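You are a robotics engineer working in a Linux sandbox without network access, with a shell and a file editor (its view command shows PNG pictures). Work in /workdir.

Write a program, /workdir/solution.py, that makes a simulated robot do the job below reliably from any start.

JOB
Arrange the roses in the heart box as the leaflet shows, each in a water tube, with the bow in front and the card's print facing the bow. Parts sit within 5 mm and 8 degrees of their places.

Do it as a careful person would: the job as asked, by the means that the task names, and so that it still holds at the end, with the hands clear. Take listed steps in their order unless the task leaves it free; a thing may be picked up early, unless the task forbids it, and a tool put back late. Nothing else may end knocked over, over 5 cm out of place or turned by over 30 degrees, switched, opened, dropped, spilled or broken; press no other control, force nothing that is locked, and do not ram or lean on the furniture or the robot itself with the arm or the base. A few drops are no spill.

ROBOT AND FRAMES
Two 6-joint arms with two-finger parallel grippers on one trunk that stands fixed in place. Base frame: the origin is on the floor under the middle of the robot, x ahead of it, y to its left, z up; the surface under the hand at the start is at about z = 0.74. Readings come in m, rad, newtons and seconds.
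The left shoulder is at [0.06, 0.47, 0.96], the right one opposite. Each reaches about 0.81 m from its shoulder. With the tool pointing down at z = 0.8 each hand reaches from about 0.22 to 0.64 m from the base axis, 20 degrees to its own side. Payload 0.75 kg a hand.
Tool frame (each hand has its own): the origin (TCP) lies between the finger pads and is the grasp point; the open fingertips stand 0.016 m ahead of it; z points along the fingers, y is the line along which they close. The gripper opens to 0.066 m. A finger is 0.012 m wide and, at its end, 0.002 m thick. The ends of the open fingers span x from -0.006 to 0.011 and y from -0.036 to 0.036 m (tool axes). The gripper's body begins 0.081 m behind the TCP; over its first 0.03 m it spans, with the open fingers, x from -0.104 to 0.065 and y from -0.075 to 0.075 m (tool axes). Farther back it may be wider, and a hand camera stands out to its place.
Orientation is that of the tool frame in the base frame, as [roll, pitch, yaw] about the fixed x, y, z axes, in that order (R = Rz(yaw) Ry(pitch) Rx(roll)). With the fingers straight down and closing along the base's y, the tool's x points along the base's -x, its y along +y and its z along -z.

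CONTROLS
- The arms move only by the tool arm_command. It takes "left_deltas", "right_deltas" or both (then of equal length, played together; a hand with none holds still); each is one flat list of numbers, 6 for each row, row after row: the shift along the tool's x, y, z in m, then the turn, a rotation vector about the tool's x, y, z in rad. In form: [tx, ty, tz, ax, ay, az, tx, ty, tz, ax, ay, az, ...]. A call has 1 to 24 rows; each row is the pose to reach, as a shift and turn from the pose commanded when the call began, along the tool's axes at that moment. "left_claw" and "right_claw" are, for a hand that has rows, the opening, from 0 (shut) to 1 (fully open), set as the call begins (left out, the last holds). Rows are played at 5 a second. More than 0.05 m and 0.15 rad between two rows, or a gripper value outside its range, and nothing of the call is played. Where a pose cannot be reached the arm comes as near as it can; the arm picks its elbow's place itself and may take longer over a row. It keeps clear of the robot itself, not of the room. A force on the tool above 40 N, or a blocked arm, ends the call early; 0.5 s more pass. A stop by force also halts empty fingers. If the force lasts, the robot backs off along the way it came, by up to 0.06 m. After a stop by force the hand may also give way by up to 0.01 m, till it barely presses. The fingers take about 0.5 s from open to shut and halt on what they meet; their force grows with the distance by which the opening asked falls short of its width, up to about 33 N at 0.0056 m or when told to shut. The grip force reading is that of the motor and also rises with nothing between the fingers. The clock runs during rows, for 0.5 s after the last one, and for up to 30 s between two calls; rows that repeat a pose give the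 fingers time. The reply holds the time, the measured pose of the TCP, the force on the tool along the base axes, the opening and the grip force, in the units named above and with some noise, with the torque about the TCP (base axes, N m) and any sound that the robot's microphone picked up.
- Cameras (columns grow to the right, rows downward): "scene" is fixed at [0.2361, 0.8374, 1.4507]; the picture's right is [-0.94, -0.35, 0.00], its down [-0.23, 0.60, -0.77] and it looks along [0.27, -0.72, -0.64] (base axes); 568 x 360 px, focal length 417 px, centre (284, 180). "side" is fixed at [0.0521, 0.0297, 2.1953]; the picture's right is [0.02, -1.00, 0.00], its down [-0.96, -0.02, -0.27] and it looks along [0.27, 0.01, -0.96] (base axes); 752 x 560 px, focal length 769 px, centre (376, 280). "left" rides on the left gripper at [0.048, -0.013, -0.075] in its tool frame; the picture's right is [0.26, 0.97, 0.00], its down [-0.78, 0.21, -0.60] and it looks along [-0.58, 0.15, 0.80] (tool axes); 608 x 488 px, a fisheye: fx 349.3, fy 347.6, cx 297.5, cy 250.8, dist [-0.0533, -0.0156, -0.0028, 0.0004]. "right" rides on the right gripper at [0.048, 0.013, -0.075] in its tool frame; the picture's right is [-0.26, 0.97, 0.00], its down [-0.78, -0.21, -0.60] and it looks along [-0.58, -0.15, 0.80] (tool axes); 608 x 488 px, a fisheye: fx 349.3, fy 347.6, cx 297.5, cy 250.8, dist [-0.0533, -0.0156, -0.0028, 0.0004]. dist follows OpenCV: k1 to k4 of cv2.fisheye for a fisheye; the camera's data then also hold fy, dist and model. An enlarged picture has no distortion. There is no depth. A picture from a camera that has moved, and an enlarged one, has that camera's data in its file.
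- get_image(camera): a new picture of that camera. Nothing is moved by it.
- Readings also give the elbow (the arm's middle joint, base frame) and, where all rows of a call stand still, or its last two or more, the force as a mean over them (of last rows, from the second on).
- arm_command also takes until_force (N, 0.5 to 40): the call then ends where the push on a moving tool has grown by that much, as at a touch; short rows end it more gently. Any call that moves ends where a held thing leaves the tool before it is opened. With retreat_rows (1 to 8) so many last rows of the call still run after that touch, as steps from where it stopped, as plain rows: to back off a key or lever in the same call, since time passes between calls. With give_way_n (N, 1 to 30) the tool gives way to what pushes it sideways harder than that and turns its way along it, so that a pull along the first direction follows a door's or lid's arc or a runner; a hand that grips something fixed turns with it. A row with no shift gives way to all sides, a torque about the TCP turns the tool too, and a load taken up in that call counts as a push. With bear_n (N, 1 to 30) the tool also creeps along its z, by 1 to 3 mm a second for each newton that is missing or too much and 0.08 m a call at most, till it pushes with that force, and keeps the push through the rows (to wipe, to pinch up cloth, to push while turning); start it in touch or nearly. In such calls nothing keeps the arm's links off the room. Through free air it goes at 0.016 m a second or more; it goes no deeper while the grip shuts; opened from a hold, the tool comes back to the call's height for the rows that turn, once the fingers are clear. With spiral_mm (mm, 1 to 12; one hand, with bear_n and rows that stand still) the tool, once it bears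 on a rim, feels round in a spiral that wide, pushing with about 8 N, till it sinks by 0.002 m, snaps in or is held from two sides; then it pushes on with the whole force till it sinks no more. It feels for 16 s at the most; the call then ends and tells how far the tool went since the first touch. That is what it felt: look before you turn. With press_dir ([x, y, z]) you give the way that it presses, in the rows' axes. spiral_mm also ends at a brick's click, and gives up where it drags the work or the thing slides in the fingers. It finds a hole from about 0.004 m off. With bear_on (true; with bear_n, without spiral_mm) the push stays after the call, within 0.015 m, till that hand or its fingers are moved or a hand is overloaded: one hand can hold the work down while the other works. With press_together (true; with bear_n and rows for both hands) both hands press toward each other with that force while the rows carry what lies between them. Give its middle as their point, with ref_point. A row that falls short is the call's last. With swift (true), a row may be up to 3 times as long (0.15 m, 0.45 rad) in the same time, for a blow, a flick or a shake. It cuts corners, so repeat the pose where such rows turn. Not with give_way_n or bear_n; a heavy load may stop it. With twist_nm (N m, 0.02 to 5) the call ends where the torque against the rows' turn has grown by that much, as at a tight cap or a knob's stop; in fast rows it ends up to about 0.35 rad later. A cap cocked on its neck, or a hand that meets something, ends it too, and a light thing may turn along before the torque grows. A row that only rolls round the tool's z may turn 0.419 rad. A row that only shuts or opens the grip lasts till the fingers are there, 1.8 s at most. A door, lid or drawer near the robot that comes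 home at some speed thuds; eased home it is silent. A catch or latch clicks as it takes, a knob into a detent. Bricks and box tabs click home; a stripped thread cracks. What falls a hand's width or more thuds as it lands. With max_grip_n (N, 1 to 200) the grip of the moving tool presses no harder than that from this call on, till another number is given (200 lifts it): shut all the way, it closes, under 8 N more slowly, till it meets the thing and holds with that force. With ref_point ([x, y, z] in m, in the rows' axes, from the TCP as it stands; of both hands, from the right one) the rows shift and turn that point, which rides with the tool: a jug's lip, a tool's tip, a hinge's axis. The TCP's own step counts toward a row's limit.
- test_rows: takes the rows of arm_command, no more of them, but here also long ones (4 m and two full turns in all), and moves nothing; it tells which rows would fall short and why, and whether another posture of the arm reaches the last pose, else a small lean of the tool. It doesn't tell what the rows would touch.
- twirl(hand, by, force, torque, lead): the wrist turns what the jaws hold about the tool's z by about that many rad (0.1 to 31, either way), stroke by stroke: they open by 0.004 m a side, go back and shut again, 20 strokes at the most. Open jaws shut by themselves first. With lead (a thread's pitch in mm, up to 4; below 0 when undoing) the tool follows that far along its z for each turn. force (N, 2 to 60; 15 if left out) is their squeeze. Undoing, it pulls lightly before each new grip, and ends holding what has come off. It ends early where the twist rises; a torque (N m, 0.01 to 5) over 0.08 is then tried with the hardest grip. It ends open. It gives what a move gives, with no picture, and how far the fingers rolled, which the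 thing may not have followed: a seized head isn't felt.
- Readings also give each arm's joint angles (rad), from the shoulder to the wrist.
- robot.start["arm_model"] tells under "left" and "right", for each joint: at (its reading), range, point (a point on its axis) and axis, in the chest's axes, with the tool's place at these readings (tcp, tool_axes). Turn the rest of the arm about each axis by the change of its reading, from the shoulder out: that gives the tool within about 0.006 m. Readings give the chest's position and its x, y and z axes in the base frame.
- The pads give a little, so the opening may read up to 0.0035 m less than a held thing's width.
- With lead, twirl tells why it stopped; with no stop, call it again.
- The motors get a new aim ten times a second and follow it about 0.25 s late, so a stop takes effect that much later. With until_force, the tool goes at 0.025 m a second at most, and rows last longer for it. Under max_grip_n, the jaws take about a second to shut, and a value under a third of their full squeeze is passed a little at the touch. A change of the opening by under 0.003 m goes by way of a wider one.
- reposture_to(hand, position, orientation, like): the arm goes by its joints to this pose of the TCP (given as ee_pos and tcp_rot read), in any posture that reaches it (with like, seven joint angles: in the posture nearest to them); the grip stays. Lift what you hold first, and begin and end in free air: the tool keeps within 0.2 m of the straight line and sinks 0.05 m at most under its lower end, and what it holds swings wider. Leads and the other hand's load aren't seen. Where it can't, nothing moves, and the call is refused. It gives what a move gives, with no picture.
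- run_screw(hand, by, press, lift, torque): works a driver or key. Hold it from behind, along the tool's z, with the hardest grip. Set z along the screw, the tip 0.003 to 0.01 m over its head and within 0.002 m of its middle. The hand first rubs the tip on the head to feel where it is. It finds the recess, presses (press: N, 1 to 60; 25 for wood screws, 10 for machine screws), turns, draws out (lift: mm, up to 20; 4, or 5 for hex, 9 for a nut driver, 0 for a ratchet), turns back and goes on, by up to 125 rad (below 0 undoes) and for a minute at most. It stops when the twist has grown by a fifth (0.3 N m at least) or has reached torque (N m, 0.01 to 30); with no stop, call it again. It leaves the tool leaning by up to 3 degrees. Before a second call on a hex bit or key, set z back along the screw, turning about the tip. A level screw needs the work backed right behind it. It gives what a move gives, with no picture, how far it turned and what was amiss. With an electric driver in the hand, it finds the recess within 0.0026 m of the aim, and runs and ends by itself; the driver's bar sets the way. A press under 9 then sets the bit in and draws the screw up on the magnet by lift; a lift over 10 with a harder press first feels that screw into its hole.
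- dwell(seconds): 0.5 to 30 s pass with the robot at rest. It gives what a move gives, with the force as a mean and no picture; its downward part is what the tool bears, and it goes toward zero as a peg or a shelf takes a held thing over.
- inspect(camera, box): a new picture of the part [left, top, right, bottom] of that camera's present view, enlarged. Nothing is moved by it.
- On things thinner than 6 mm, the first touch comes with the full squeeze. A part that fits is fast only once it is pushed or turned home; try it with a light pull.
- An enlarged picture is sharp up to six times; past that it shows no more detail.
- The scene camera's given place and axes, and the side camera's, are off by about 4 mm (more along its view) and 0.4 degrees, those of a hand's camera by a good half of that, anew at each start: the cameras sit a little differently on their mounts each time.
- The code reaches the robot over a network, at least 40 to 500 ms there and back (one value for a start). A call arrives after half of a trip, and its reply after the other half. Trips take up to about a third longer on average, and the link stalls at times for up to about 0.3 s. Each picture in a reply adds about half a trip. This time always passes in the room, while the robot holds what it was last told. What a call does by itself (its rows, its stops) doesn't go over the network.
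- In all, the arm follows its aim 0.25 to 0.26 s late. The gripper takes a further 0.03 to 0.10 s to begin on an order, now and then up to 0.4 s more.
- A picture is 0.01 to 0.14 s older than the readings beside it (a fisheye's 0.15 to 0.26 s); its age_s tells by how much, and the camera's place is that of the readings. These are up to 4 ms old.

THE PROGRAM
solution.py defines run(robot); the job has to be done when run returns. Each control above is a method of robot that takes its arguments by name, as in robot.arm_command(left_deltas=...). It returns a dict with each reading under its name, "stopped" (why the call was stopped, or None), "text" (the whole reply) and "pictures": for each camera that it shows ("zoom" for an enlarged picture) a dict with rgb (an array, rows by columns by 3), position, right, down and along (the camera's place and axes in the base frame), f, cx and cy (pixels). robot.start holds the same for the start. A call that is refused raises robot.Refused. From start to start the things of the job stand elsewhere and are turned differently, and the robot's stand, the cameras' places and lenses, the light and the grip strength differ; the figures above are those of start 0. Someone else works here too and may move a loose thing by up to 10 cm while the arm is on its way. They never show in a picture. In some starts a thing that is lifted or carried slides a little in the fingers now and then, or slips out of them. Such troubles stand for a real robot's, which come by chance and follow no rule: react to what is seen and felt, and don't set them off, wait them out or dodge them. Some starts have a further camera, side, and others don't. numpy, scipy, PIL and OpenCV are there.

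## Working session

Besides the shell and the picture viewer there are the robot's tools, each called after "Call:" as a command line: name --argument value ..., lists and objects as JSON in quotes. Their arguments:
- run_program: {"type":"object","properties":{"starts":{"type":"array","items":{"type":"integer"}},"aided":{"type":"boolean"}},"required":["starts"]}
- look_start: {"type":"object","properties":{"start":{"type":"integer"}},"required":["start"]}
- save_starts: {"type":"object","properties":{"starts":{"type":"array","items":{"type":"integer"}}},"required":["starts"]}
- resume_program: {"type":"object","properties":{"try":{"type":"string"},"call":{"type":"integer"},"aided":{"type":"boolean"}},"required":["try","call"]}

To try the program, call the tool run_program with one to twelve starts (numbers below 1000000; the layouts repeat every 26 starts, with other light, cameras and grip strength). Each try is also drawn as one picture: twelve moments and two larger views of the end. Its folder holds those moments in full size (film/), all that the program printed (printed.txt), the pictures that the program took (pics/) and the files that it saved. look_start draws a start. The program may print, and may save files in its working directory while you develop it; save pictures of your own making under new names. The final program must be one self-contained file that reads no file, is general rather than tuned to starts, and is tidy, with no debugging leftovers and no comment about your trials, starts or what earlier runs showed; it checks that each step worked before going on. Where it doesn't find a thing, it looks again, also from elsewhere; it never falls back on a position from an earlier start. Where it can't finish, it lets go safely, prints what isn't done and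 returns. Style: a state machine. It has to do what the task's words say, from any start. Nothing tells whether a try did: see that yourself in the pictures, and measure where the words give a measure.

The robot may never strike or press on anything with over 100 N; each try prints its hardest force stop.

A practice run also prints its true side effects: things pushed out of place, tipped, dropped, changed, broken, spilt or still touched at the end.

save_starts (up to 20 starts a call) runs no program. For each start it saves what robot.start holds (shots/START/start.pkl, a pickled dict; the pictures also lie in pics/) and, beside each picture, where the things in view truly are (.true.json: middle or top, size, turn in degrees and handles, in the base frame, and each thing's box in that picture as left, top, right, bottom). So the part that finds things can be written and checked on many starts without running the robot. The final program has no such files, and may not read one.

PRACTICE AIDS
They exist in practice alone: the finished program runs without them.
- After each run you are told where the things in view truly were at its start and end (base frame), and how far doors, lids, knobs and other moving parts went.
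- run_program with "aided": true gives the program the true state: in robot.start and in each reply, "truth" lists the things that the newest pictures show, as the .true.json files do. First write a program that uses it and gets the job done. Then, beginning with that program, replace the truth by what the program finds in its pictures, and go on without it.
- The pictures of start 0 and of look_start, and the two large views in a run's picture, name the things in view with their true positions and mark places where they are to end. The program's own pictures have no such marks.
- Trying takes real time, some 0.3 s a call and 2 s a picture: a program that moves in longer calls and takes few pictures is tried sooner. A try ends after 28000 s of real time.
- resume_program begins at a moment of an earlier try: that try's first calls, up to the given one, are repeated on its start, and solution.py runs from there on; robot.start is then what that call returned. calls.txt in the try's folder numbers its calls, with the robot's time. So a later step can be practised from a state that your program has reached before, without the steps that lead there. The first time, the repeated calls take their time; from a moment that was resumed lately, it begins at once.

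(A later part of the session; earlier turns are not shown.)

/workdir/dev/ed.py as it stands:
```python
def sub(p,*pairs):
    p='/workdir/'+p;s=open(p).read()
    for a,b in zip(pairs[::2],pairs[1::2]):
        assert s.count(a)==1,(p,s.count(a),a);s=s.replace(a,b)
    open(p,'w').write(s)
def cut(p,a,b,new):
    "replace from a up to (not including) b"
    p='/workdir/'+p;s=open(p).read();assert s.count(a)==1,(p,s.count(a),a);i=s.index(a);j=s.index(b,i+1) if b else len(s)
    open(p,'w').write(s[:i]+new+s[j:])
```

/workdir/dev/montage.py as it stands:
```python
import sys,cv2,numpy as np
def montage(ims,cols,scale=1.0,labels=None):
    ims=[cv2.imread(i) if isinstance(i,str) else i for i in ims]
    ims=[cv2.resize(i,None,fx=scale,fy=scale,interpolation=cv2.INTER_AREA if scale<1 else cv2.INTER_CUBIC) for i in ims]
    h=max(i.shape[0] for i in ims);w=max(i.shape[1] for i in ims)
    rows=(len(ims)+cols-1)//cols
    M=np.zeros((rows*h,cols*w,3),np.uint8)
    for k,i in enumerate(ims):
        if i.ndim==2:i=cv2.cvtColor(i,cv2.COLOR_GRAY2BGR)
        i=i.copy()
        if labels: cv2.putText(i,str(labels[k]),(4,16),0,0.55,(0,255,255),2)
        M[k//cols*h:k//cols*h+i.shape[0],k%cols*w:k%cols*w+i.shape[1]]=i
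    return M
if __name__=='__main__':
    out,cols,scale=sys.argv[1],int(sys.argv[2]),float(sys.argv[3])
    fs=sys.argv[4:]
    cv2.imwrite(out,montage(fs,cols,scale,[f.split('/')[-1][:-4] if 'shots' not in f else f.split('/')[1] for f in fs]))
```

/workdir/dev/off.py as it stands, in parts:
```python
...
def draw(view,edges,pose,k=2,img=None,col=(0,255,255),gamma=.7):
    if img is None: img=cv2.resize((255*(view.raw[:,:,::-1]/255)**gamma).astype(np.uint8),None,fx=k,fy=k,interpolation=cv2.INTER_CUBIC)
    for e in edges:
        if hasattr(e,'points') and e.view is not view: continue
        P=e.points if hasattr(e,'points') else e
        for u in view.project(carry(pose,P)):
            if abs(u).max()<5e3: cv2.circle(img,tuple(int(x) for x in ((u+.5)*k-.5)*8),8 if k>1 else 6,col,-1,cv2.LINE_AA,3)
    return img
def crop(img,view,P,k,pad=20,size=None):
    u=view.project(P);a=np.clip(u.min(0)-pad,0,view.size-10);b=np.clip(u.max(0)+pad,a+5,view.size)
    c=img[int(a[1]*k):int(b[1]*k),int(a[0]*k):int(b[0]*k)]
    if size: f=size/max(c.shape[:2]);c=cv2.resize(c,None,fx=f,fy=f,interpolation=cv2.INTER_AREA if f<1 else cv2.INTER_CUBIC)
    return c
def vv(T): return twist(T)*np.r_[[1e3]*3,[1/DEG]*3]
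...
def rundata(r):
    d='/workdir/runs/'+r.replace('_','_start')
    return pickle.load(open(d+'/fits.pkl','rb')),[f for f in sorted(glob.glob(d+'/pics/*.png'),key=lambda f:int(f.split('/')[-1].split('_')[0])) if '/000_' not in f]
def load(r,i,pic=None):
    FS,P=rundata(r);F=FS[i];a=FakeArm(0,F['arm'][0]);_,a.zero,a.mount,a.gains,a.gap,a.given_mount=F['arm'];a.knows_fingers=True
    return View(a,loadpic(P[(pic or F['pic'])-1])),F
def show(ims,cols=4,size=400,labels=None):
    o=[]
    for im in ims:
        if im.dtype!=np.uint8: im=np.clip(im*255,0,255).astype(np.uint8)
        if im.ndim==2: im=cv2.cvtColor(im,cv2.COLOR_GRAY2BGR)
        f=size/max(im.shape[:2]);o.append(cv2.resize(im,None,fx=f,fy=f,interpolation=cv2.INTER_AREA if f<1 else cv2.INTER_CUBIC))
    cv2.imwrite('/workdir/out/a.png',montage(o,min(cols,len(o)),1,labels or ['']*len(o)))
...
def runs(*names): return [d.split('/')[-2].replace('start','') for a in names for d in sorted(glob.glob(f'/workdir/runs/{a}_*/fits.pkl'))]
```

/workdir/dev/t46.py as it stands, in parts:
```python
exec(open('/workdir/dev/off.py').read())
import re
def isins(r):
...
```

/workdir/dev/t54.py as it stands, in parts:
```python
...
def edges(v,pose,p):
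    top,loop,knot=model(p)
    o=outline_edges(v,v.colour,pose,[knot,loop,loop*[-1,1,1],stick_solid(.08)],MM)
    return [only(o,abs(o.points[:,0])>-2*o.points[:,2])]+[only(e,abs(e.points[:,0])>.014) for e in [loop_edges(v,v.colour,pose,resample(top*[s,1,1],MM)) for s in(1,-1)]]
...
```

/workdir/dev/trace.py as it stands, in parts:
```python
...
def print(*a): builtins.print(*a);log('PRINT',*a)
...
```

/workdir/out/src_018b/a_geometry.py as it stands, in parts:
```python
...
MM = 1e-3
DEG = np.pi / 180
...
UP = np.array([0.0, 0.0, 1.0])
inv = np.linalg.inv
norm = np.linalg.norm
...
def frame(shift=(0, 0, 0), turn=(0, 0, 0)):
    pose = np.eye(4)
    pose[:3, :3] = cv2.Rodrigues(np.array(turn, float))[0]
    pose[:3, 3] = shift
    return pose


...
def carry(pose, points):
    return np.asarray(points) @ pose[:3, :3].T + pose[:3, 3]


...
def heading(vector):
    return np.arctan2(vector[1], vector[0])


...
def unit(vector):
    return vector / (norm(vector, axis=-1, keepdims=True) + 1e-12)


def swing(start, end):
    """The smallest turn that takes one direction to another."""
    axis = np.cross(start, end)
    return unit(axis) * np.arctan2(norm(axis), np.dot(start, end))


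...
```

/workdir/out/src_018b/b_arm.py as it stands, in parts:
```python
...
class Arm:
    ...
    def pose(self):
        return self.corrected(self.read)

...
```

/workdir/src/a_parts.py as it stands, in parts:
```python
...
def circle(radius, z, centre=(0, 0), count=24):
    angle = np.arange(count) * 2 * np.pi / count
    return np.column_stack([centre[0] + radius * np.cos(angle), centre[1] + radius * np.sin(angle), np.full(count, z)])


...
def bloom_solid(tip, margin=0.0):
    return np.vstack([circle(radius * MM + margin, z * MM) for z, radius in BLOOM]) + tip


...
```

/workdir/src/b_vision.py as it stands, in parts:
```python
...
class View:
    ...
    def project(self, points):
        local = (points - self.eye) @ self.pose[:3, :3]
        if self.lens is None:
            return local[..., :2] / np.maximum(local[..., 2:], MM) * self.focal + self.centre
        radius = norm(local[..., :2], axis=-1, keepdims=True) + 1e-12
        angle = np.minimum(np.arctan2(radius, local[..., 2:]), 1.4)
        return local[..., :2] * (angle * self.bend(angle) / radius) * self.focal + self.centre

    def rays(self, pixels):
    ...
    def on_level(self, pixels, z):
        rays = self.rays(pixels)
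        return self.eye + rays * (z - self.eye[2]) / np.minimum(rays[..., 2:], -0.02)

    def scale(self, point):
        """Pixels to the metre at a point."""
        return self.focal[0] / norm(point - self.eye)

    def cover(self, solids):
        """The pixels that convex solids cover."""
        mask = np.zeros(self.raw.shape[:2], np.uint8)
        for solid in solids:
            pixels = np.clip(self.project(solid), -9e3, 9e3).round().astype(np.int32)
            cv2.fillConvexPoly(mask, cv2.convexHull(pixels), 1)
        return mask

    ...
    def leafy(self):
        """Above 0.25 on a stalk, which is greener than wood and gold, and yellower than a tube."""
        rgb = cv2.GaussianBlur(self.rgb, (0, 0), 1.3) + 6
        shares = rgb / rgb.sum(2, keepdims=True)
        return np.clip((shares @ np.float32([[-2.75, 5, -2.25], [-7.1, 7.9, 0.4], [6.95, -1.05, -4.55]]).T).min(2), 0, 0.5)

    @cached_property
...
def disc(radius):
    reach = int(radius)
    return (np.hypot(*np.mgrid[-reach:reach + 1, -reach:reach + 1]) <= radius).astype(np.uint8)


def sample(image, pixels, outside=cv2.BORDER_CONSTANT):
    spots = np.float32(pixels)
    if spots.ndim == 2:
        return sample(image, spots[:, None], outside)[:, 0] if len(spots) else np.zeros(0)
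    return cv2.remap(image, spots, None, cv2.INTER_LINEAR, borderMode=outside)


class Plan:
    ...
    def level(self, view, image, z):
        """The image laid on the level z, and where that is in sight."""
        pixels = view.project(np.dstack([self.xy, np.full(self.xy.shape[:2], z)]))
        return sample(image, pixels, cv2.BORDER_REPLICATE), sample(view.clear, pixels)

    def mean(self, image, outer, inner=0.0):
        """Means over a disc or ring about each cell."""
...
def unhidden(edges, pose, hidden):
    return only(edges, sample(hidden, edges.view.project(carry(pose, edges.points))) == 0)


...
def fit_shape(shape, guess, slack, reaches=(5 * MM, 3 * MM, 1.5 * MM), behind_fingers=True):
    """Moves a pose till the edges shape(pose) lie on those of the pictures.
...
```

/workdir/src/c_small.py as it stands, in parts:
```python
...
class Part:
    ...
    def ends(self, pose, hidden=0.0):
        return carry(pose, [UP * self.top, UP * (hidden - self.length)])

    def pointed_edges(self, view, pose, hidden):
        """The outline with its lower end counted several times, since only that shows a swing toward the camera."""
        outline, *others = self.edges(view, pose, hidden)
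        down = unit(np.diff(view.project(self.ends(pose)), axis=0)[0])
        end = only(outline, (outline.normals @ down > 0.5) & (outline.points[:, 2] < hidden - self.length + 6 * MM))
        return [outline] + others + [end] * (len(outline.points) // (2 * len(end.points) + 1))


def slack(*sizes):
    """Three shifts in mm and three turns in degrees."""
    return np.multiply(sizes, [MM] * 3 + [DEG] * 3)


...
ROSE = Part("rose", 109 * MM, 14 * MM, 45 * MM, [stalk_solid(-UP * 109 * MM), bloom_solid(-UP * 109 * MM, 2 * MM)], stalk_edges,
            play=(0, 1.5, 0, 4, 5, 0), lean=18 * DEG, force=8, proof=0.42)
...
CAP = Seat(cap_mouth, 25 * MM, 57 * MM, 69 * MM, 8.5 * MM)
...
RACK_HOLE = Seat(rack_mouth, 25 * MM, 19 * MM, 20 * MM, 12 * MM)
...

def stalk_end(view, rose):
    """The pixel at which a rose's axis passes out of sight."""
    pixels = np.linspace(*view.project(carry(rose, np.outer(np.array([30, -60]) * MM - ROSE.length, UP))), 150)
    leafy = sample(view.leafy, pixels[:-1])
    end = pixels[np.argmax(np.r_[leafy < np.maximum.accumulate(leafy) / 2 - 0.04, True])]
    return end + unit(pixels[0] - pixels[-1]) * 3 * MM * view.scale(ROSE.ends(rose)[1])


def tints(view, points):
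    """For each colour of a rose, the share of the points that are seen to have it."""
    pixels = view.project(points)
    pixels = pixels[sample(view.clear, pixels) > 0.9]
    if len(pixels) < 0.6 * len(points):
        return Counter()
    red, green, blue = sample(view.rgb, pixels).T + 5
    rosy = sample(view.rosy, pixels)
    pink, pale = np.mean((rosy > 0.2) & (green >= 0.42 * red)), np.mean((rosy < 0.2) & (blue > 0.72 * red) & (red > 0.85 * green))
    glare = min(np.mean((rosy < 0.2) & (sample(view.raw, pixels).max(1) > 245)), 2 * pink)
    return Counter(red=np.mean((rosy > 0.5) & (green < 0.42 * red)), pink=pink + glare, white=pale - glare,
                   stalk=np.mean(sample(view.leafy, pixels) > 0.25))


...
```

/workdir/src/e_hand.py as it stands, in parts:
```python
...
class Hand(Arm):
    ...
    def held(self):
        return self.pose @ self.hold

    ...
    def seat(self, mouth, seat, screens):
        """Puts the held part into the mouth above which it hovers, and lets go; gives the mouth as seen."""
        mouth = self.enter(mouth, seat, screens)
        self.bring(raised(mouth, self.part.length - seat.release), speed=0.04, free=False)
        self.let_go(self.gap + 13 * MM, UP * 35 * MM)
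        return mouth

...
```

```bash
cd /workdir; cp -r src dev/src_021; cat > dev/t60.py <<'E'
exec(open('/workdir/dev/off.py').read())
ims=[];L=[]
S=[('021_213',222),('021_213',226),('021_214',217),('021_219',181)]
D=[load(r,i) for r,i in S]
for v,F in D: ims.append(crop(draw(v,ROSE.edges(v,F['pose'],0),F['pose'],1,col=(255,0,255)),v,ROSE.ends(F['pose'])[1:],1,150));print(v.size,v.scale(ROSE.ends(F['pose'])[1])*MM,F['who'])
for v,F in D: ims.append(crop(2*v.leafy,v,ROSE.ends(F['pose'])[1:],1,150))
for v,F in D: ims.append(crop(2*cv2.morphologyEx(v.leafy,cv2.MORPH_OPEN,disc(1.2*MM*v.scale(ROSE.ends(F['pose'])[1]))),v,ROSE.ends(F['pose'])[1:],1,150))
show(ims,4,330)
E
python3 dev/t60.py; cat dev/t46.py | head -30
```

```text
[608 608] 4.073131982312829 fit_held
[608 608] 4.028091599720464 fit_held
[608 608] 3.811628089046814 fit_held
[608 608] 2.604148971080839 fit_held
exec(open('/workdir/dev/off.py').read())
import re
def isins(r):
    L=open('/workdir/runs/'+r.replace('_','_start')+'/log.txt').read().split('\n');m=None
    for k,l in enumerate(L):
        if l.startswith('STATE'): st=l
        g=re.search(r'fit#(\d+) (\w+)',l)
        if g and g[2]=='find_mouth': m=int(g[1])
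        if g and g[2]=='fit_held' and 'move' in L[k-1] and 'enter' in L[k-1] and 'settle' in L[k-2]:
            part=ROSE if 'rose' in st else TUBE if 'tube' in st else HOLDER if 'holder' in st else BOW if 'bow' in st else CARD
            yield int(g[1]),m,part,'pass_' in st,'NOT IN' in L[k+1]
if __name__=='__main__':
  rows={}
  for r in runs(*sys.argv[1:]):
    for i,m,part,rack,bad in isins(r):
        if part in(CARD,TUBE): continue
        v,F=load(r,i);mouth=rundata(r)[0][m]['pose']
        a,b=v.project(part.ends(F['pose']));d=unit(b-a);c=v.project(mouth[:3,3]);c=a+d*((c-a)@d);s=v.scale(mouth[:3,3])*MM
        T,U=np.meshgrid(np.arange(-22,16,.25),np.arange(-9,9,.25),indexing='ij');px=c+s*(T[...,None]*d+U[...,None]*d[::-1]*[1,-1])
        im=sample(v.raw,px)[:,:,::-1].copy();mp=sample((v.leafy+.15)/.45 if part is ROSE else v.yellow,px)
        o=np.vstack([im,np.dstack([np.clip(mp*255,0,255).astype('u1')]*3)]);o[88,:6]=o[240,:6]=(0,0,255)
        if bad: o[:4]=(0,0,255)
        rows.setdefault((part is ROSE,rack),[]).append(o)
  print({k:len(v) for k,v in rows.items()})
  cv2.imwrite('/workdir/out/a.png',np.vstack([np.hstack([v[int(j)] for j in np.linspace(0,len(v)-1,22)]) for v in rows.values()]))
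```

View /workdir/out/a.png

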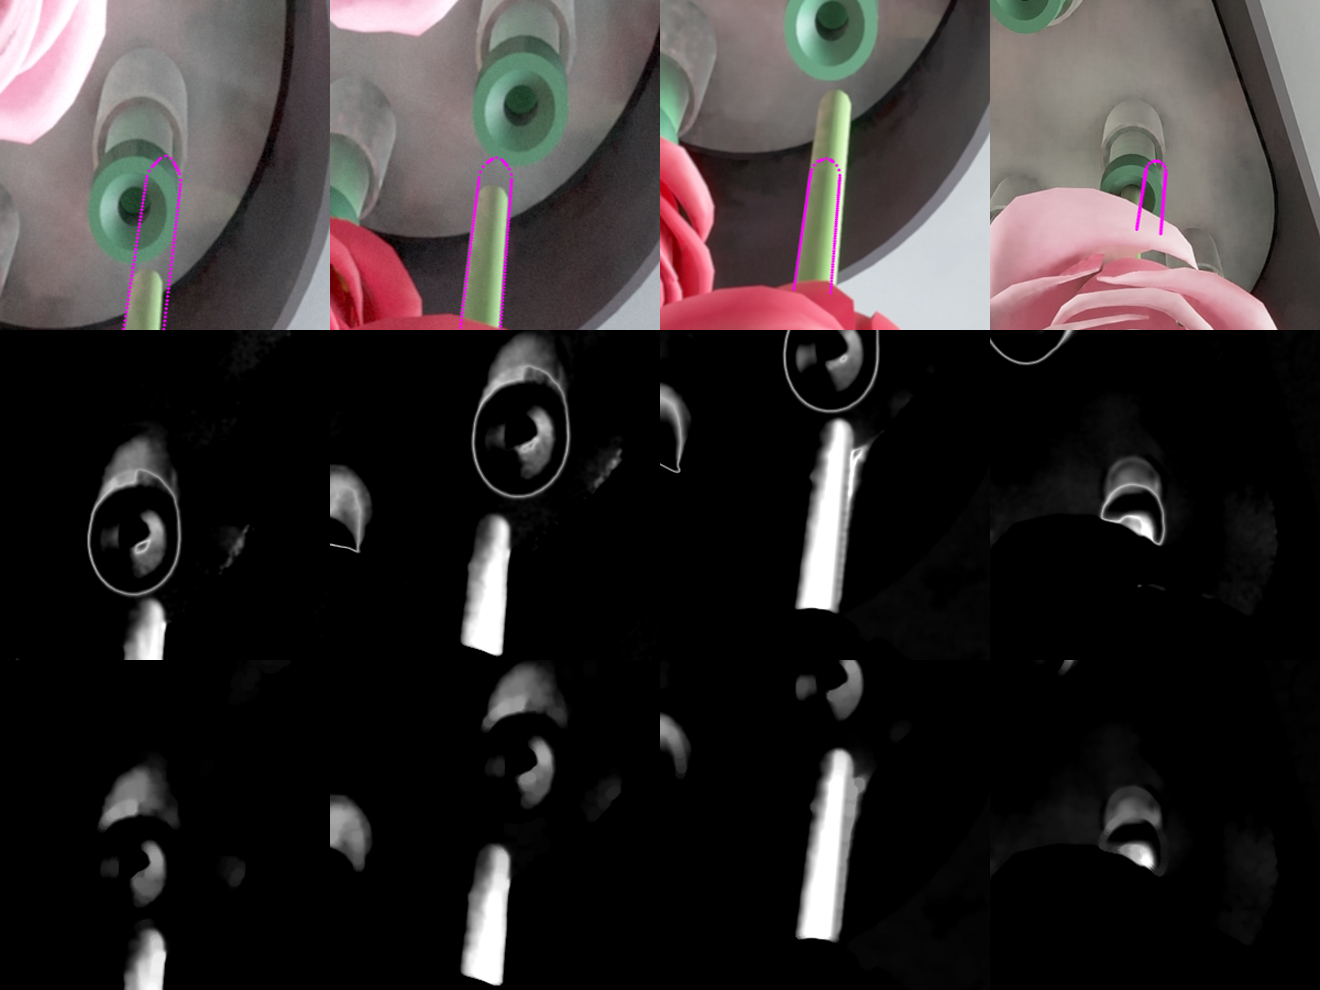

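```bash
cd /workdir; cat > dev/t61.py <<'E'
exec(open('/workdir/dev/off.py').read())
def opened(v):
    v.__dict__['leafy']=cv2.morphologyEx(v.leafy,cv2.MORPH_OPEN,disc(3))
def likeliest(view,held,hidden,thr=.17):
    roses=[held@frame(turn=(a*DEG,b*DEG,0)) for a in range(-16,17) for b in range(-30,31)]
    lines=np.array([[0,y*MM,z] for y in (-2,0,2) for z in np.linspace(0,hidden-ROSE.length,60)])
    px=view.project(np.array([carry(r,lines) for r in roses]))
    sc=(sample(view.leafy,px)-thr).reshape(len(roses),3,60).mean(1)*norm(np.gradient(px[:,60:120],axis=1),axis=2)
    return roses[np.argmax(sc.sum(1))]
ims=[];R={}
for r in runs(*sys.argv[1:]):
    FS,_=rundata(r)
    for i,F in enumerate(FS[:-1]):
        if F['who']=='fit_held' and (FS[i+1]['who'] in('sight','find_mouth') and FS[i+1]['pic']==F['pic'] or FS[i+1]['state']=='recover' and F['support']<.5) and F['arm'][4]>.035:
            v,F=load(r,i);opened(v);g=likeliest(v,F['guess'],0)
            f=fit_shape(lambda p:ROSE.pointed_edges(v,p,0),g,slack(*ROSE.play),(2.5*MM,1.5*MM))
            d=norm(ROSE.ends(f.pose)[1]-ROSE.ends(F['pose'])[1])*1e3;e=norm(ROSE.ends(f.pose)[1]-ROSE.ends(g)[1])*1e3
            R.setdefault(F['state'],[]).append((f.support,d,e))
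            im=draw(v,ROSE.edges(v,F['pose'],0),F['pose'],1,col=(0,255,255));im=draw(v,ROSE.edges(v,f.pose,0),f.pose,1,im,col=(255,0,255))
            ims.append((f.support,d,cv2.resize(crop(im,v,ROSE.ends(f.pose)[1:],1,130),(220,220)),'%s %d %.2f %.1f'%(r[4:],i,f.support,d)))
for k,x in R.items(): print(k,len(x));print(np.percentile(x,[0,5,25,50,75,95,100],axis=0).T)
ims=sorted(ims,key=lambda x:x[0])[:6]+sorted(ims,key=lambda x:-x[1])[:18]
show([x[2] for x in ims],6,220,[x[3] for x in ims])
E
rm -f out/a.png; time python3 dev/t61.py 019 021
```

```text
pass_rose 151
[[ 0.54  0.64  0.97  1.    1.    1.    1.  ]
 [ 0.    0.01  0.03  0.06  0.14  3.75 14.72]
 [ 0.05  0.24  0.72  1.29  1.96  3.05  8.64]]
set_part 152
[[ 0.    0.5   0.76  0.86  0.95  1.    1.  ]
 [ 0.01  0.02  0.05  0.09  0.24  7.11 60.16]
 [ 0.    0.14  0.66  1.01  1.42  2.73  6.75]]
real	0m47.072s
user	0m43.995s
sys	0m3.481s
```

View /workdir/out/a.png

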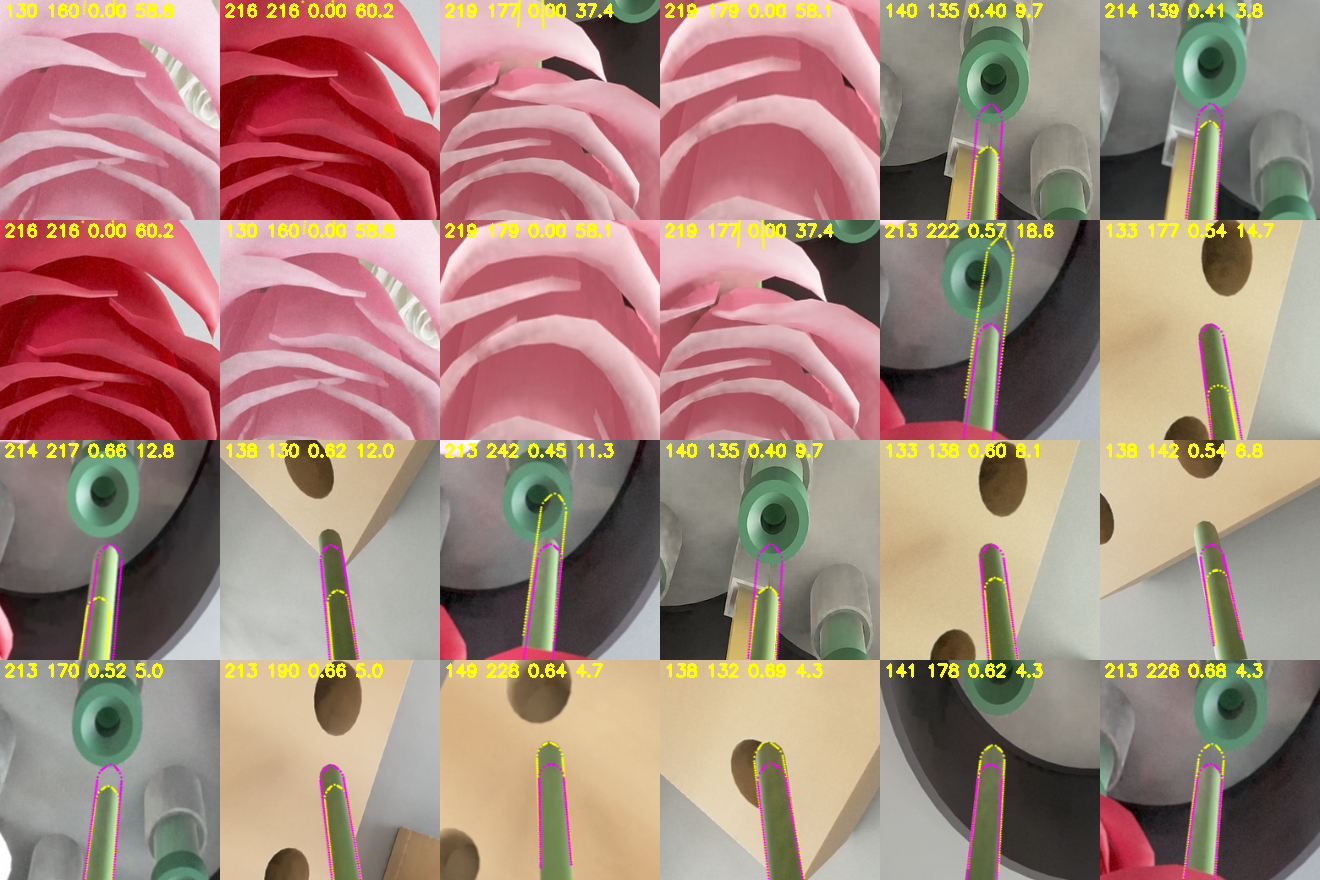

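```bash
cd /workdir; cat > dev/t60.py <<'E'
exec(open('/workdir/dev/off.py').read())
ims=[];L=[]
S=[('019_130',160),('021_216',216),('021_219',177),('021_219',179),('021_219',181)]
for r,i in S:
    v,F=load(r,i);ims.append(draw(v,ROSE.edges(v,F['pose'],0),F['pose'],1,col=(255,0,255)));L.append('%s %d %.2f'%(r,i,F['support']));print(vv(inv(F['guess'])@F['pose']),v.gap)
S=[('019_140',135),('021_214',139),('021_213',170),('019_149',228),('019_138',142)]
D=[load(r,i) for r,i in S]
for v,F in D: ims.append(crop(draw(v,[],F['pose'],1,col=(255,0,255)),v,ROSE.ends(F['pose'])[1:],1,120))
for v,F in D: ims.append(crop(2*cv2.morphologyEx(v.leafy,cv2.MORPH_OPEN,disc(3)),v,ROSE.ends(F['pose'])[1:],1,120))
show(ims,5,280,L+['']*10)
E
rm out/a.png; python3 dev/t60.py; grep -n -B12 -A22 "fit#177" runs/021_start219/log.txt
```

```text
[-0.    0.85  0.   -1.76 -0.11  0.  ] 0.0438
[ 0.    0.57  0.   -1.44  0.4  -0.  ] 0.0456
[  0.     0.87  -0.    -0.14 -12.21  -0.02] 0.045
[-0.   -0.2   0.    0.06 -0.17 -0.  ] 0.045
[0.   1.06 0.07 2.41 3.92 0.01] 0.045
338-    move right enter [-0.1  0.3 -0.6  0.   0.1 -0.2] gap 43.7
339-    fit#173 fit_held sup 0.94 n 173 [ 0.  -0.7  0.   0.3  0.9  0. ]
340-    move right pass_rose [-0.3  0.7  1.6  0.1 -0.  -0.1] gap 43.7
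341-STATE take_over_rose rose 3 (pink) t=643 call 364 cpu 44 MB 274
342-    fit#174 find_mouth sup 0.88 n 40 [-3.6  3.4  0.   0.   0.   0. ]
343-    fit#175 find_leaning sup 0.94 n 97 [ 0.1  0.   0.   0.   0.4 -0. ]
344-    fit#176 find_mouth sup 1.00 n 48 [ 0.2 -2.9  0.   0.   0.   0. ]
345-    settle [ 0.6 -1.   1.3 -0.5 -0.1 -0.2]
346-    grip 45.0
347-    move left take_over_rose [ 0.7  0.2  1.7 -0.1  0.   0.1] gap 45.0
348-STATE set_part rose 3 (pink) t=669 call 377 cpu 44 MB 274
349-    change 0.000 pic 118
350:    fit#177 fit_held sup 0.55 n 98 [  0.    0.9  -0.   -0.1 -12.2  -0. ]
351-    fit#178 find_mouth sup 1.00 n 58 [ 1.5 -0.5  0.   0.   0.   0. ]
352-    fit#179 fit_held sup 0.60 n 96 [-0.  -0.2  0.   0.1 -0.2 -0. ]
353-    fit#180 find_mouth sup 0.96 n 55 [0.5 0.5 0.  0.  0.  0. ]
354-    settle [ 0.4 -1.   0.5 -0.   0.1 -0.4]
355-    move left enter [ 0.3 -0.2 -0.8  0.1 -0.1  0.1] gap 45.0
356-    fit#181 fit_held sup 0.39 n 122 [0.  1.1 0.1 2.4 3.9 0. ]
357-    move left seat [ 0.7 -0.3 -0.1 -0.1 -0.2  0. ] gap 45.0
358-STATE check_part rose 3 (pink) t=695 call 389 cpu 52 MB 274
359-    fit#182 bloom pink sup 0.99 n 100 [0. 0. 0. 0. 0. 0.]
360-STATE take_rose rose 4 (red) t=695 call 390 cpu 53 MB 274
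361-    fit#183 recognise rose rack sup 1.00 n 75 [ 1.5 -0.9 -2.1  0.   0.  -0.2]
362-    fit#184 recognise rose rack sup 1.00 n 75 [-1.5 -0.5 -2.2  0.   0.  -0.3]
363-    fit#185 bloom red sup 0.97 n 20 [0. 0. 0. 0. 0. 0.]
364-    settle [ 0.3  0.4  0.1 -0.  -0.1  0. ]
365-    grip 45.5
366-    move right take_rose [-0.3  0.8  0.2 -0.1 -0.1  0.2] gap 45.5
367-STATE pass_rose rose 4 (red) t=714 call 398 cpu 53 MB 274
368-    relay [ -24.   72.   28.   -0.   -0. -135.] 0 [   2.1    0.     2.6  -34.9 -158.5    5.7]
369-    fit#186 fit_held sup 1.00 n 174 [ 0.   1.1  0.  -0.9 -3.4 -0. ]
370-    fit#187 find_mouth sup 1.00 n 60 [ 1.4 -1.4  0.   0.   0.   0. ]
371-    settle [ 0.4 -0.6 -0.5 -0.1  0.1  0.2]
372-    move right enter [-0.1 -0.4 -0.1 -0.1  0.1  0.2] gap 45.2
```

View /workdir/out/a.png

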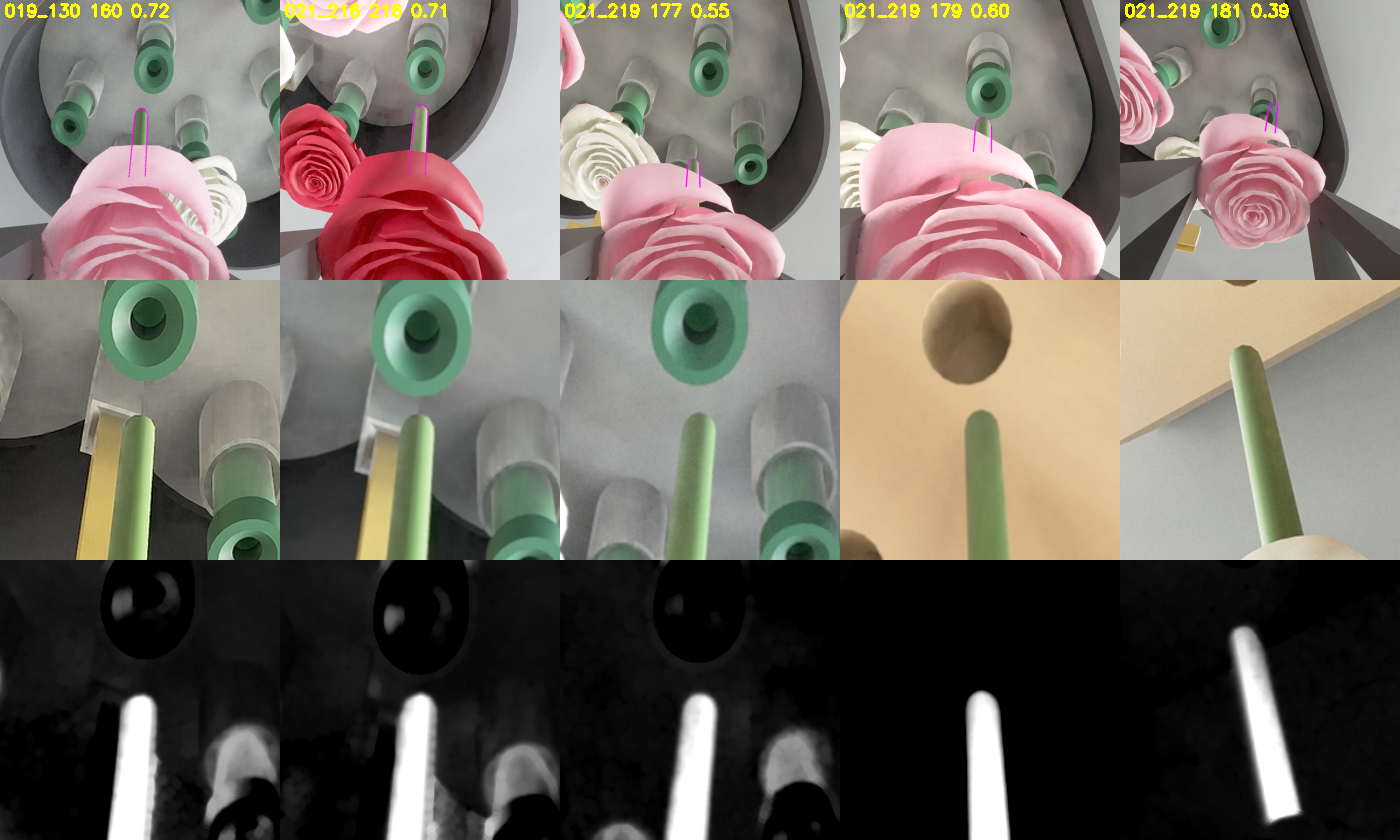

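```bash
cd /workdir; cat > /tmp/e.py <<'E'
exec(open('/workdir/dev/ed.py').read())
sub('src/b_vision.py','''        return np.clip((shares @ np.float32([[-2.75, 5, -2.25], [-7.1, 7.9, 0.4], [6.95, -1.05, -4.55]]).T).min(2), 0, 0.5)
''','''        margin = (shares @ np.float32([[-2.75, 5, -2.25], [-7.1, 7.9, 0.4], [6.95, -1.05, -4.55]]).T).min(2)
        return cv2.morphologyEx(np.clip(margin, 0, 0.5), cv2.MORPH_OPEN, disc(3))
''')
cut('src/c_small.py','def stalk_end(view, rose):','def tints(','''def stalk_end(view, rose):
    """The pixel at which the stalk ends that runs out from under a bloom."""
    start, tip = view.project(carry(rose, np.outer([0, -ROSE.length], UP)))
    angles = heading(tip - start) + np.arange(-30, 30, 0.4) * DEG
    pixels = start + np.arange(800)[:, None] * np.column_stack([np.cos(angles), np.sin(angles)])[:, None]
    gain = cv2.GaussianBlur(view.leafy, (0, 0), MM * view.scale(ROSE.ends(rose)[1])) - 0.22
    gain[(gain < 0) & (view.cover([carry(rose, bloom_solid(-UP * ROSE.length, 8 * MM))]) > 0)] = 0
    return pixels.reshape(-1, 2)[sample(gain, pixels).cumsum(1).argmax()]


def swung(view, rose):
    """A held rose, turned about the grip till its tip lies where the picture shows it."""
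    ray, eye = view.rays(stalk_end(view, rose)) @ rose[:3, :3], carry(inv(rose), view.eye)
    nearest = eye - ray * (eye @ ray)
    return rose @ frame(turn=swing(-UP, unit(nearest + ray * np.sqrt(max(ROSE.length ** 2 - nearest @ nearest, 0)))))


''')
E
python3 /tmp/e.py
cat > dev/t61.py <<'E'
exec(open('/workdir/dev/off.py').read())
ims=[];R={}
for r in runs(*sys.argv[1:]):
    FS,_=rundata(r)
    for i,F in enumerate(FS[:-1]):
        if F['who']=='fit_held' and (FS[i+1]['who'] in('sight','find_mouth') and FS[i+1]['pic']==F['pic'] or FS[i+1]['state']=='recover' and F['support']<.5) and F['arm'][4]>.035:
            v,F=load(r,i);g=swung(v,F['guess'])
            f=fit_shape(lambda p:ROSE.pointed_edges(v,p,0),g,slack(*ROSE.play),(3*MM,1.5*MM))
            d=norm(ROSE.ends(f.pose)[1]-ROSE.ends(F['pose'])[1])*1e3;e=norm(ROSE.ends(f.pose)[1]-ROSE.ends(g)[1])*1e3
            R.setdefault(F['state'],[]).append((f.support,d,e,*carry(inv(g),ROSE.ends(f.pose)[1])[:2]*1e3))
            im=draw(v,ROSE.edges(v,F['pose'],0),F['pose'],1,col=(0,255,255));im=draw(v,ROSE.edges(v,f.pose,0),f.pose,1,im,col=(255,0,255));im=draw(v,[-UP[None]*ROSE.length],g,1,im,col=(255,0,0))
            ims.append((f.support,d,cv2.resize(crop(im,v,ROSE.ends(f.pose)[1:],1,110),(220,220)),'%s %d %.2f %.1f'%(r[4:],i,f.support,d),e))
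for k,x in R.items(): print(k,len(x));print(np.percentile(x,[0,5,25,50,75,95,100],axis=0).T)
ims=sorted(ims,key=lambda x:x[0])[:6]+sorted(ims,key=lambda x:-x[1])[:12]+sorted(ims,key=lambda x:-x[4])[:6]
show([x[2] for x in ims],6,220,[x[3] for x in ims])
E
rm -f out/a.png; time python3 dev/t61.py 018 019 021
```

```text
pass_rose 267
[[ 0.54  0.75  0.98  1.    1.    1.    1.  ]
 [ 0.    0.01  0.04  0.07  0.1   0.25 15.89]
 [ 0.3   0.78  1.01  1.13  1.22  1.37  1.96]
 [ 0.05  0.51  0.84  1.    1.09  1.21  1.38]
 [-1.72 -0.98 -0.57 -0.31  0.08  0.68  1.82]]
set_part 235
[[ 0.    0.62  0.78  0.88  0.97  1.    1.  ]
 [ 0.    0.02  0.06  0.12  0.16  0.52 92.2 ]
 [ 0.    0.55  0.93  1.12  1.27  1.66  2.12]
 [ 0.    0.49  0.76  1.01  1.12  1.26  1.46]
 [-2.09 -1.31 -0.56 -0.25  0.02  0.3   0.88]]
real	0m42.730s
user	0m40.123s
sys	0m2.962s
```

View /workdir/out/a.png

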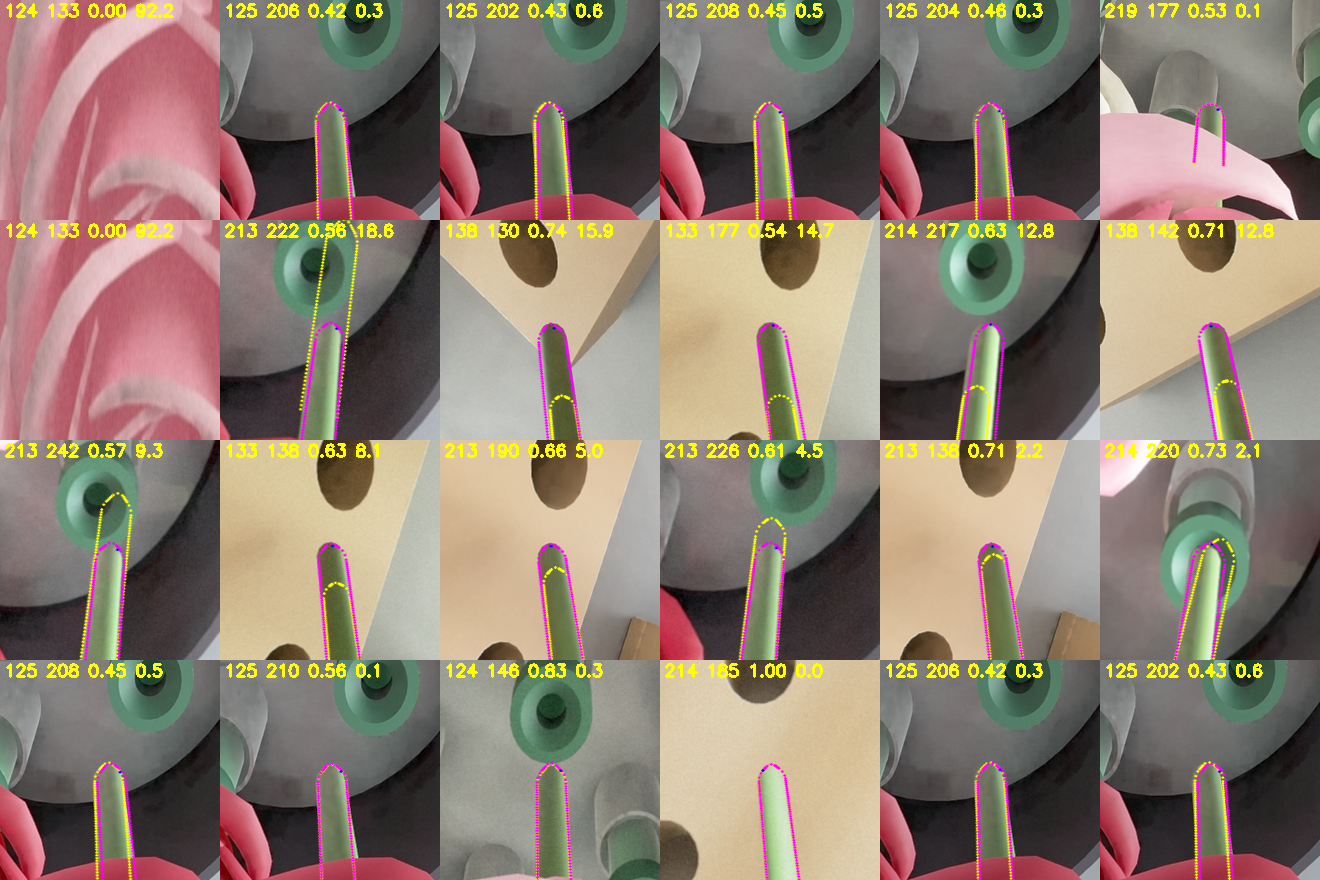

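```bash
cd /workdir; grep -n -B6 -A16 "fit#222" runs/021_start213/log.txt; grep -A22 "fit#217 " runs/021_start214/log.txt | head -16; grep -B8 -A8 "fit#133 " runs/018_start124/log.txt
cat > dev/t47.py <<'E'
src=open('/workdir/dev/t46.py').read();exec(src[:src.index('if __name__')])
R={};ims=[]
for r in runs(*sys.argv[1:]):
    for i,m,part,rack,bad in isins(r):
        if part is not ROSE: continue
        v,F=load(r,i);M=rundata(r)[0][m]['pose'];seat=RACK_HOLE if rack else CAP
        e=stalk_end(v,F['guess']);hid=cv2.dilate(v.cover([carry(F['guess'],s) for s in ROSE.body])|(v.leafy>.35),disc(4))
        f=fit_shape(lambda pose:[unhidden(E,pose,hid) for E in seat.edges(v,pose)],M,slack(4,4,0,0,0,0))
        p=v.on_level(e,M[2,3]);ax=level(F['guess'])[:3,:2]
        o=(p-M[:3,3])@ax*1e3;o2=(p-f.pose[:3,3])@ax*1e3
        R.setdefault(rack,[]).append((*o,*o2,f.support))
        if not rack:
            im=draw(v,seat.edges(v,f.pose),f.pose,2);cv2.circle(im,tuple((e*2).astype(int)),4,(255,0,255),-1)
            ims.append((norm(o-[-4,0]),cv2.resize(crop(im,v,M[None,:3,3],2,60),(200,200)),'%s %d %.0f %.0f'%(r[4:],i,*o)))
for k,a in R.items(): print(k,len(a));print(np.percentile(a,[0,1,5,50,95,99,100],axis=0).T)
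ims.sort(key=lambda x:-x[0]);ims=ims[:18]+ims[-3:]
show([x[1] for x in ims],7,200,[x[2] for x in ims])
E
rm -f out/a.png; python3 dev/t47.py 018 019 021
```

```text
457-    fit#221 find_mouth sup 0.94 n 36 [ 0.3 -0.5  0.   0.   0.   0. ]
458-    settle [-0.3  0.1  0.3 -0.  -0.1 -0. ]
459-    grip 45.1
460-    move left take_over_rose [-1.5  0.3 -2.1  0.4  0.4 -0.2] gap 45.1
461-STATE set_part rose 7 (red) t=863 call 495 cpu 107 MB 272
462-    change 0.000 pic 149
463:    fit#222 fit_held sup 0.50 n 168 [ 0.  -1.1  0.  -0.5  9.9  0.1]
464-    fit#223 find_mouth sup 0.97 n 30 [ 4.9 -0.4  0.   0.   0.  -0. ]
465-    fit#224 fit_held sup 0.80 n 162 [-0.   0.2  0.   1.3 -9.8  0.1]
466-    fit#225 find_mouth sup 1.00 n 57 [ 0.2 -0.5  0.   0.   0.  -0. ]
467-    fit#226 fit_held sup 0.68 n 162 [ 0.   1.   0.  -1.1  1.8  0. ]
468-    fit#227 find_mouth sup 1.00 n 54 [-0.2  0.6  0.   0.   0.  -0. ]
469-    settle [ 0.6 -0.4 -0.1  0.2 -0.3  0. ]
470-    move left enter [ 2.2 -1.1  3.6 -0.2 -0.7 -0.2] gap 43.7
471-    fit#228 fit_held sup 0.65 n 171 [ 0.   2.9 -0.   0.  -3.6  0. ]
472-  STOPPED call 506 stopped in row 5 (left hand): the held thing left the tool; the commanded pose is now the measured one
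473-  TEXT 890.6 heard: thud
474-  TEXT 890.6 stopped in row 5 (left hand): the held thing left the tool; the commanded pose is now the measured one
475-  TROUBLE the rose left the fingers
476-STATE recover rose 7 (red) t=891 call 506 cpu 121 MB 272
477-    move left recover [ 3.1 -0.  16.2 -0.1 -1.9 -0.1] gap 50.8
478-    fit#229 find_box  sup 0.46 n 98 [-2.8 -0.9  0.3  0.   0.  -0.1]
479-    fit#230 recognise box sup 0.65 n 98 [-2.  -3.8  0.1  0.   0.   0. ]
    fit#217 fit_held sup 0.68 n 162 [ 0.  -0.2  0.   1.2 -5.1  0.1]
    fit#218 find_mouth sup 0.97 n 58 [0.6 0.1 0.  0.  0.  0. ]
    settle [-0.3 -0.2 -0.2 -0.   0.1  0. ]
    move left enter [-0.3  0.8 -0.1  0.1 -0.2 -0.1] gap 46.1
    fit#219 fit_held sup 0.62 n 173 [-0.   0.6  0.  -1.2  9.2  0.1]
    NOT IN
    fit#220 fit_held sup 0.74 n 173 [ 0.  -4.1  0.   2.5  9.  -0.2]
    fit#221 find_mouth sup 0.88 n 40 [ 1.1 -0.2  0.   0.   0.   0. ]
    fit#222 fit_held sup 0.71 n 162 [ 0.   4.4  0.  -3.4 -0.7  0. ]
    fit#223 find_mouth sup 0.97 n 58 [-0.8 -0.1  0.   0.   0.   0. ]
    settle [-1.  -0.3 -0.9  0.1 -0.2  0.2]
    move left enter [-0.5  0.3 -0.6  0.1  0.2  0.2] gap 46.1
    fit#224 fit_held sup 0.81 n 172 [-0.  -1.   0.   1.5  1.  -0. ]
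    move left seat [ 0.3  0.9 -0.2 -0.1 -0.1  0.1] gap 46.1
STATE check_part rose 7 (red) t=811 call 493 cpu 90 MB 273
    fit#225 bloom red sup 0.97 n 100 [0. 0. 0. 0. 0. 0.]
STATE take_over_rose rose 2 (pink) t=469 call 289 cpu 47
    fit#130 find_mouth sup 0.96 n 40 [ 0.2 10.8  0.   0.   0.   0. ]
    fit#131 find_lean sup 0.90 n 102 [ 0.3 -0.1  0.  -0.   4.  -0. ]
    fit#132 find_mouth sup 1.00 n 25 [ 3.5 -7.   0.   0.   0.   0. ]
    settle [ 0.8 -0.3 -1.   0.1 -0.   0.1]
    grip 43.3
    move left take_over_rose [-0.4 -0.5  0.3 -0.   0.  -0.3] gap 43.3
STATE set_part rose 2 (pink) t=491 call 299 cpu 47
    fit#133 fit_held sup 0.54 n 194 [ 0.   0.5  0.  -0.3  1.6  0.1]
    fit#134 find_mouth sup 1.00 n 58 [-1.2  1.2  0.   0.   0.   0. ]
    settle [-0.3 -0.4 -0.8  0.   0.1  0.3]
    move left enter [ 0.5  0.7 -0.5  0.  -0.2  0.3] gap 43.3
    fit#135 fit_held sup 0.33 n 164 [-0.  -0.   0.   0.   0.1 -0. ]
    move left seat [ 2.1  0.9  2.5 -0.1 -0.6  0.4] gap 43.2
STATE check_part rose 2 (pink) t=519 call 310 cpu 53
    fit#136 bloom pink sup 0.89 n 100 [0. 0. 0. 0. 0. 0.]
  TRUTH short pink rose [0.466, 0.181, 0.815] -79.0 1 [0.752, 0.877]
True 255
[[-6.89 -5.43 -4.8  -2.97 -0.9  -0.09  3.72]
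 [-6.12 -4.29 -2.14  0.22  2.88  4.07  6.35]
 [-6.18 -6.01 -5.32 -3.59 -1.27 -0.29  2.95]
 [-5.49 -3.67 -2.25 -0.12  3.31  4.58  6.32]
 [ 0.87  0.94  1.    1.    1.    1.    1.  ]]
False 214
[[-18.6  -17.99 -15.73  -4.16  -2.8   -1.97 113.85]
 [ -5.78  -5.01  -3.66  -0.55   1.35   3.02  26.09]
 [-20.35 -19.14 -16.17  -4.69  -3.79  -3.4  111.98]
 [ -6.23  -5.39  -4.16  -0.57   0.64   1.12  25.47]
 [  0.44   0.5    0.54   1.     1.     1.     1.  ]]
```

View /workdir/out/a.png

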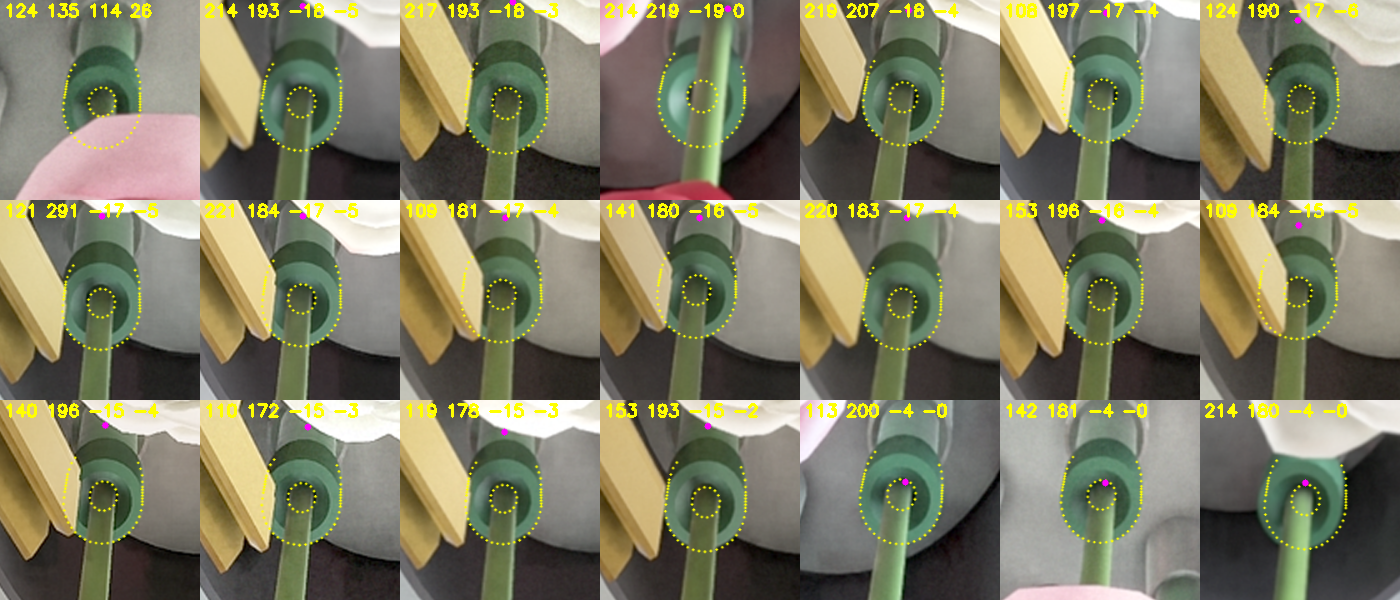

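```bash
cd /workdir; cat > dev/t60.py <<'E'
exec(open('/workdir/dev/off.py').read())
ims=[];L=[]
S=[('021_214',193),('021_217',193),('021_219',207),('018_108',197),('018_124',190),('021_213',228),('021_214',219)]
D=[load(r,i) for r,i in S]
for v,F in D: ims.append(crop(draw(v,[],F['pose'],1,col=(255,0,255)),v,ROSE.ends(F['pose'])[1:],1,90))
for v,F in D: ims.append(crop(2*v.leafy,v,ROSE.ends(F['pose'])[1:],1,90))
for v,F in D:
    e=stalk_end(v,F['guess']);s=v.project(F['guess'][:3,3]);p=e+unit(e-s)*np.arange(-130,20,5)[:,None];print((100*sample(v.leafy,p)).astype(int))
show(ims,7,200)
E
rm out/a.png; python3 dev/t60.py
```

```text
[50 50 50 50 50 50 50 50 50 50 50 50 50 50 49 46 42 14  0  0 25 48 43 38 36 35 29  3  0  1]
[50 50 50 50 50 50 50 50 50 50 50 50 50 49 43 41 28  7  5 20 47 47 39 38 37 34 24  5  0  0]
[ 0 49 50 50 50 50 50 50 49 47 45 43 40 42 41 41 38 39 22 14 13 47 50 45 42 30 21 14  1  0]
[34 50 50 50 50 50 50 50 50 50 50 49 49 49 46 44 42 41 31  0  3 16 44 43 39 30 22 12  0  0]
[ 0  0 23 50 50 50 50 50 50 50 50 50 50 50 50 49 46 43 44  2  5 22 43 41 39 38 26  2  0  0]
[ 0  0  0  0  0  0  0  0  0  0  0  0 23 50 50 50 50 50 50 49 47 47 47 46 46 40 29  5 17 22]
[ 0  0  0  0  0  0 50 50 50 50 50 50 50 50 50 50 50 50 50 50 50 50 50 50 46 41 27  4  0  0]
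```

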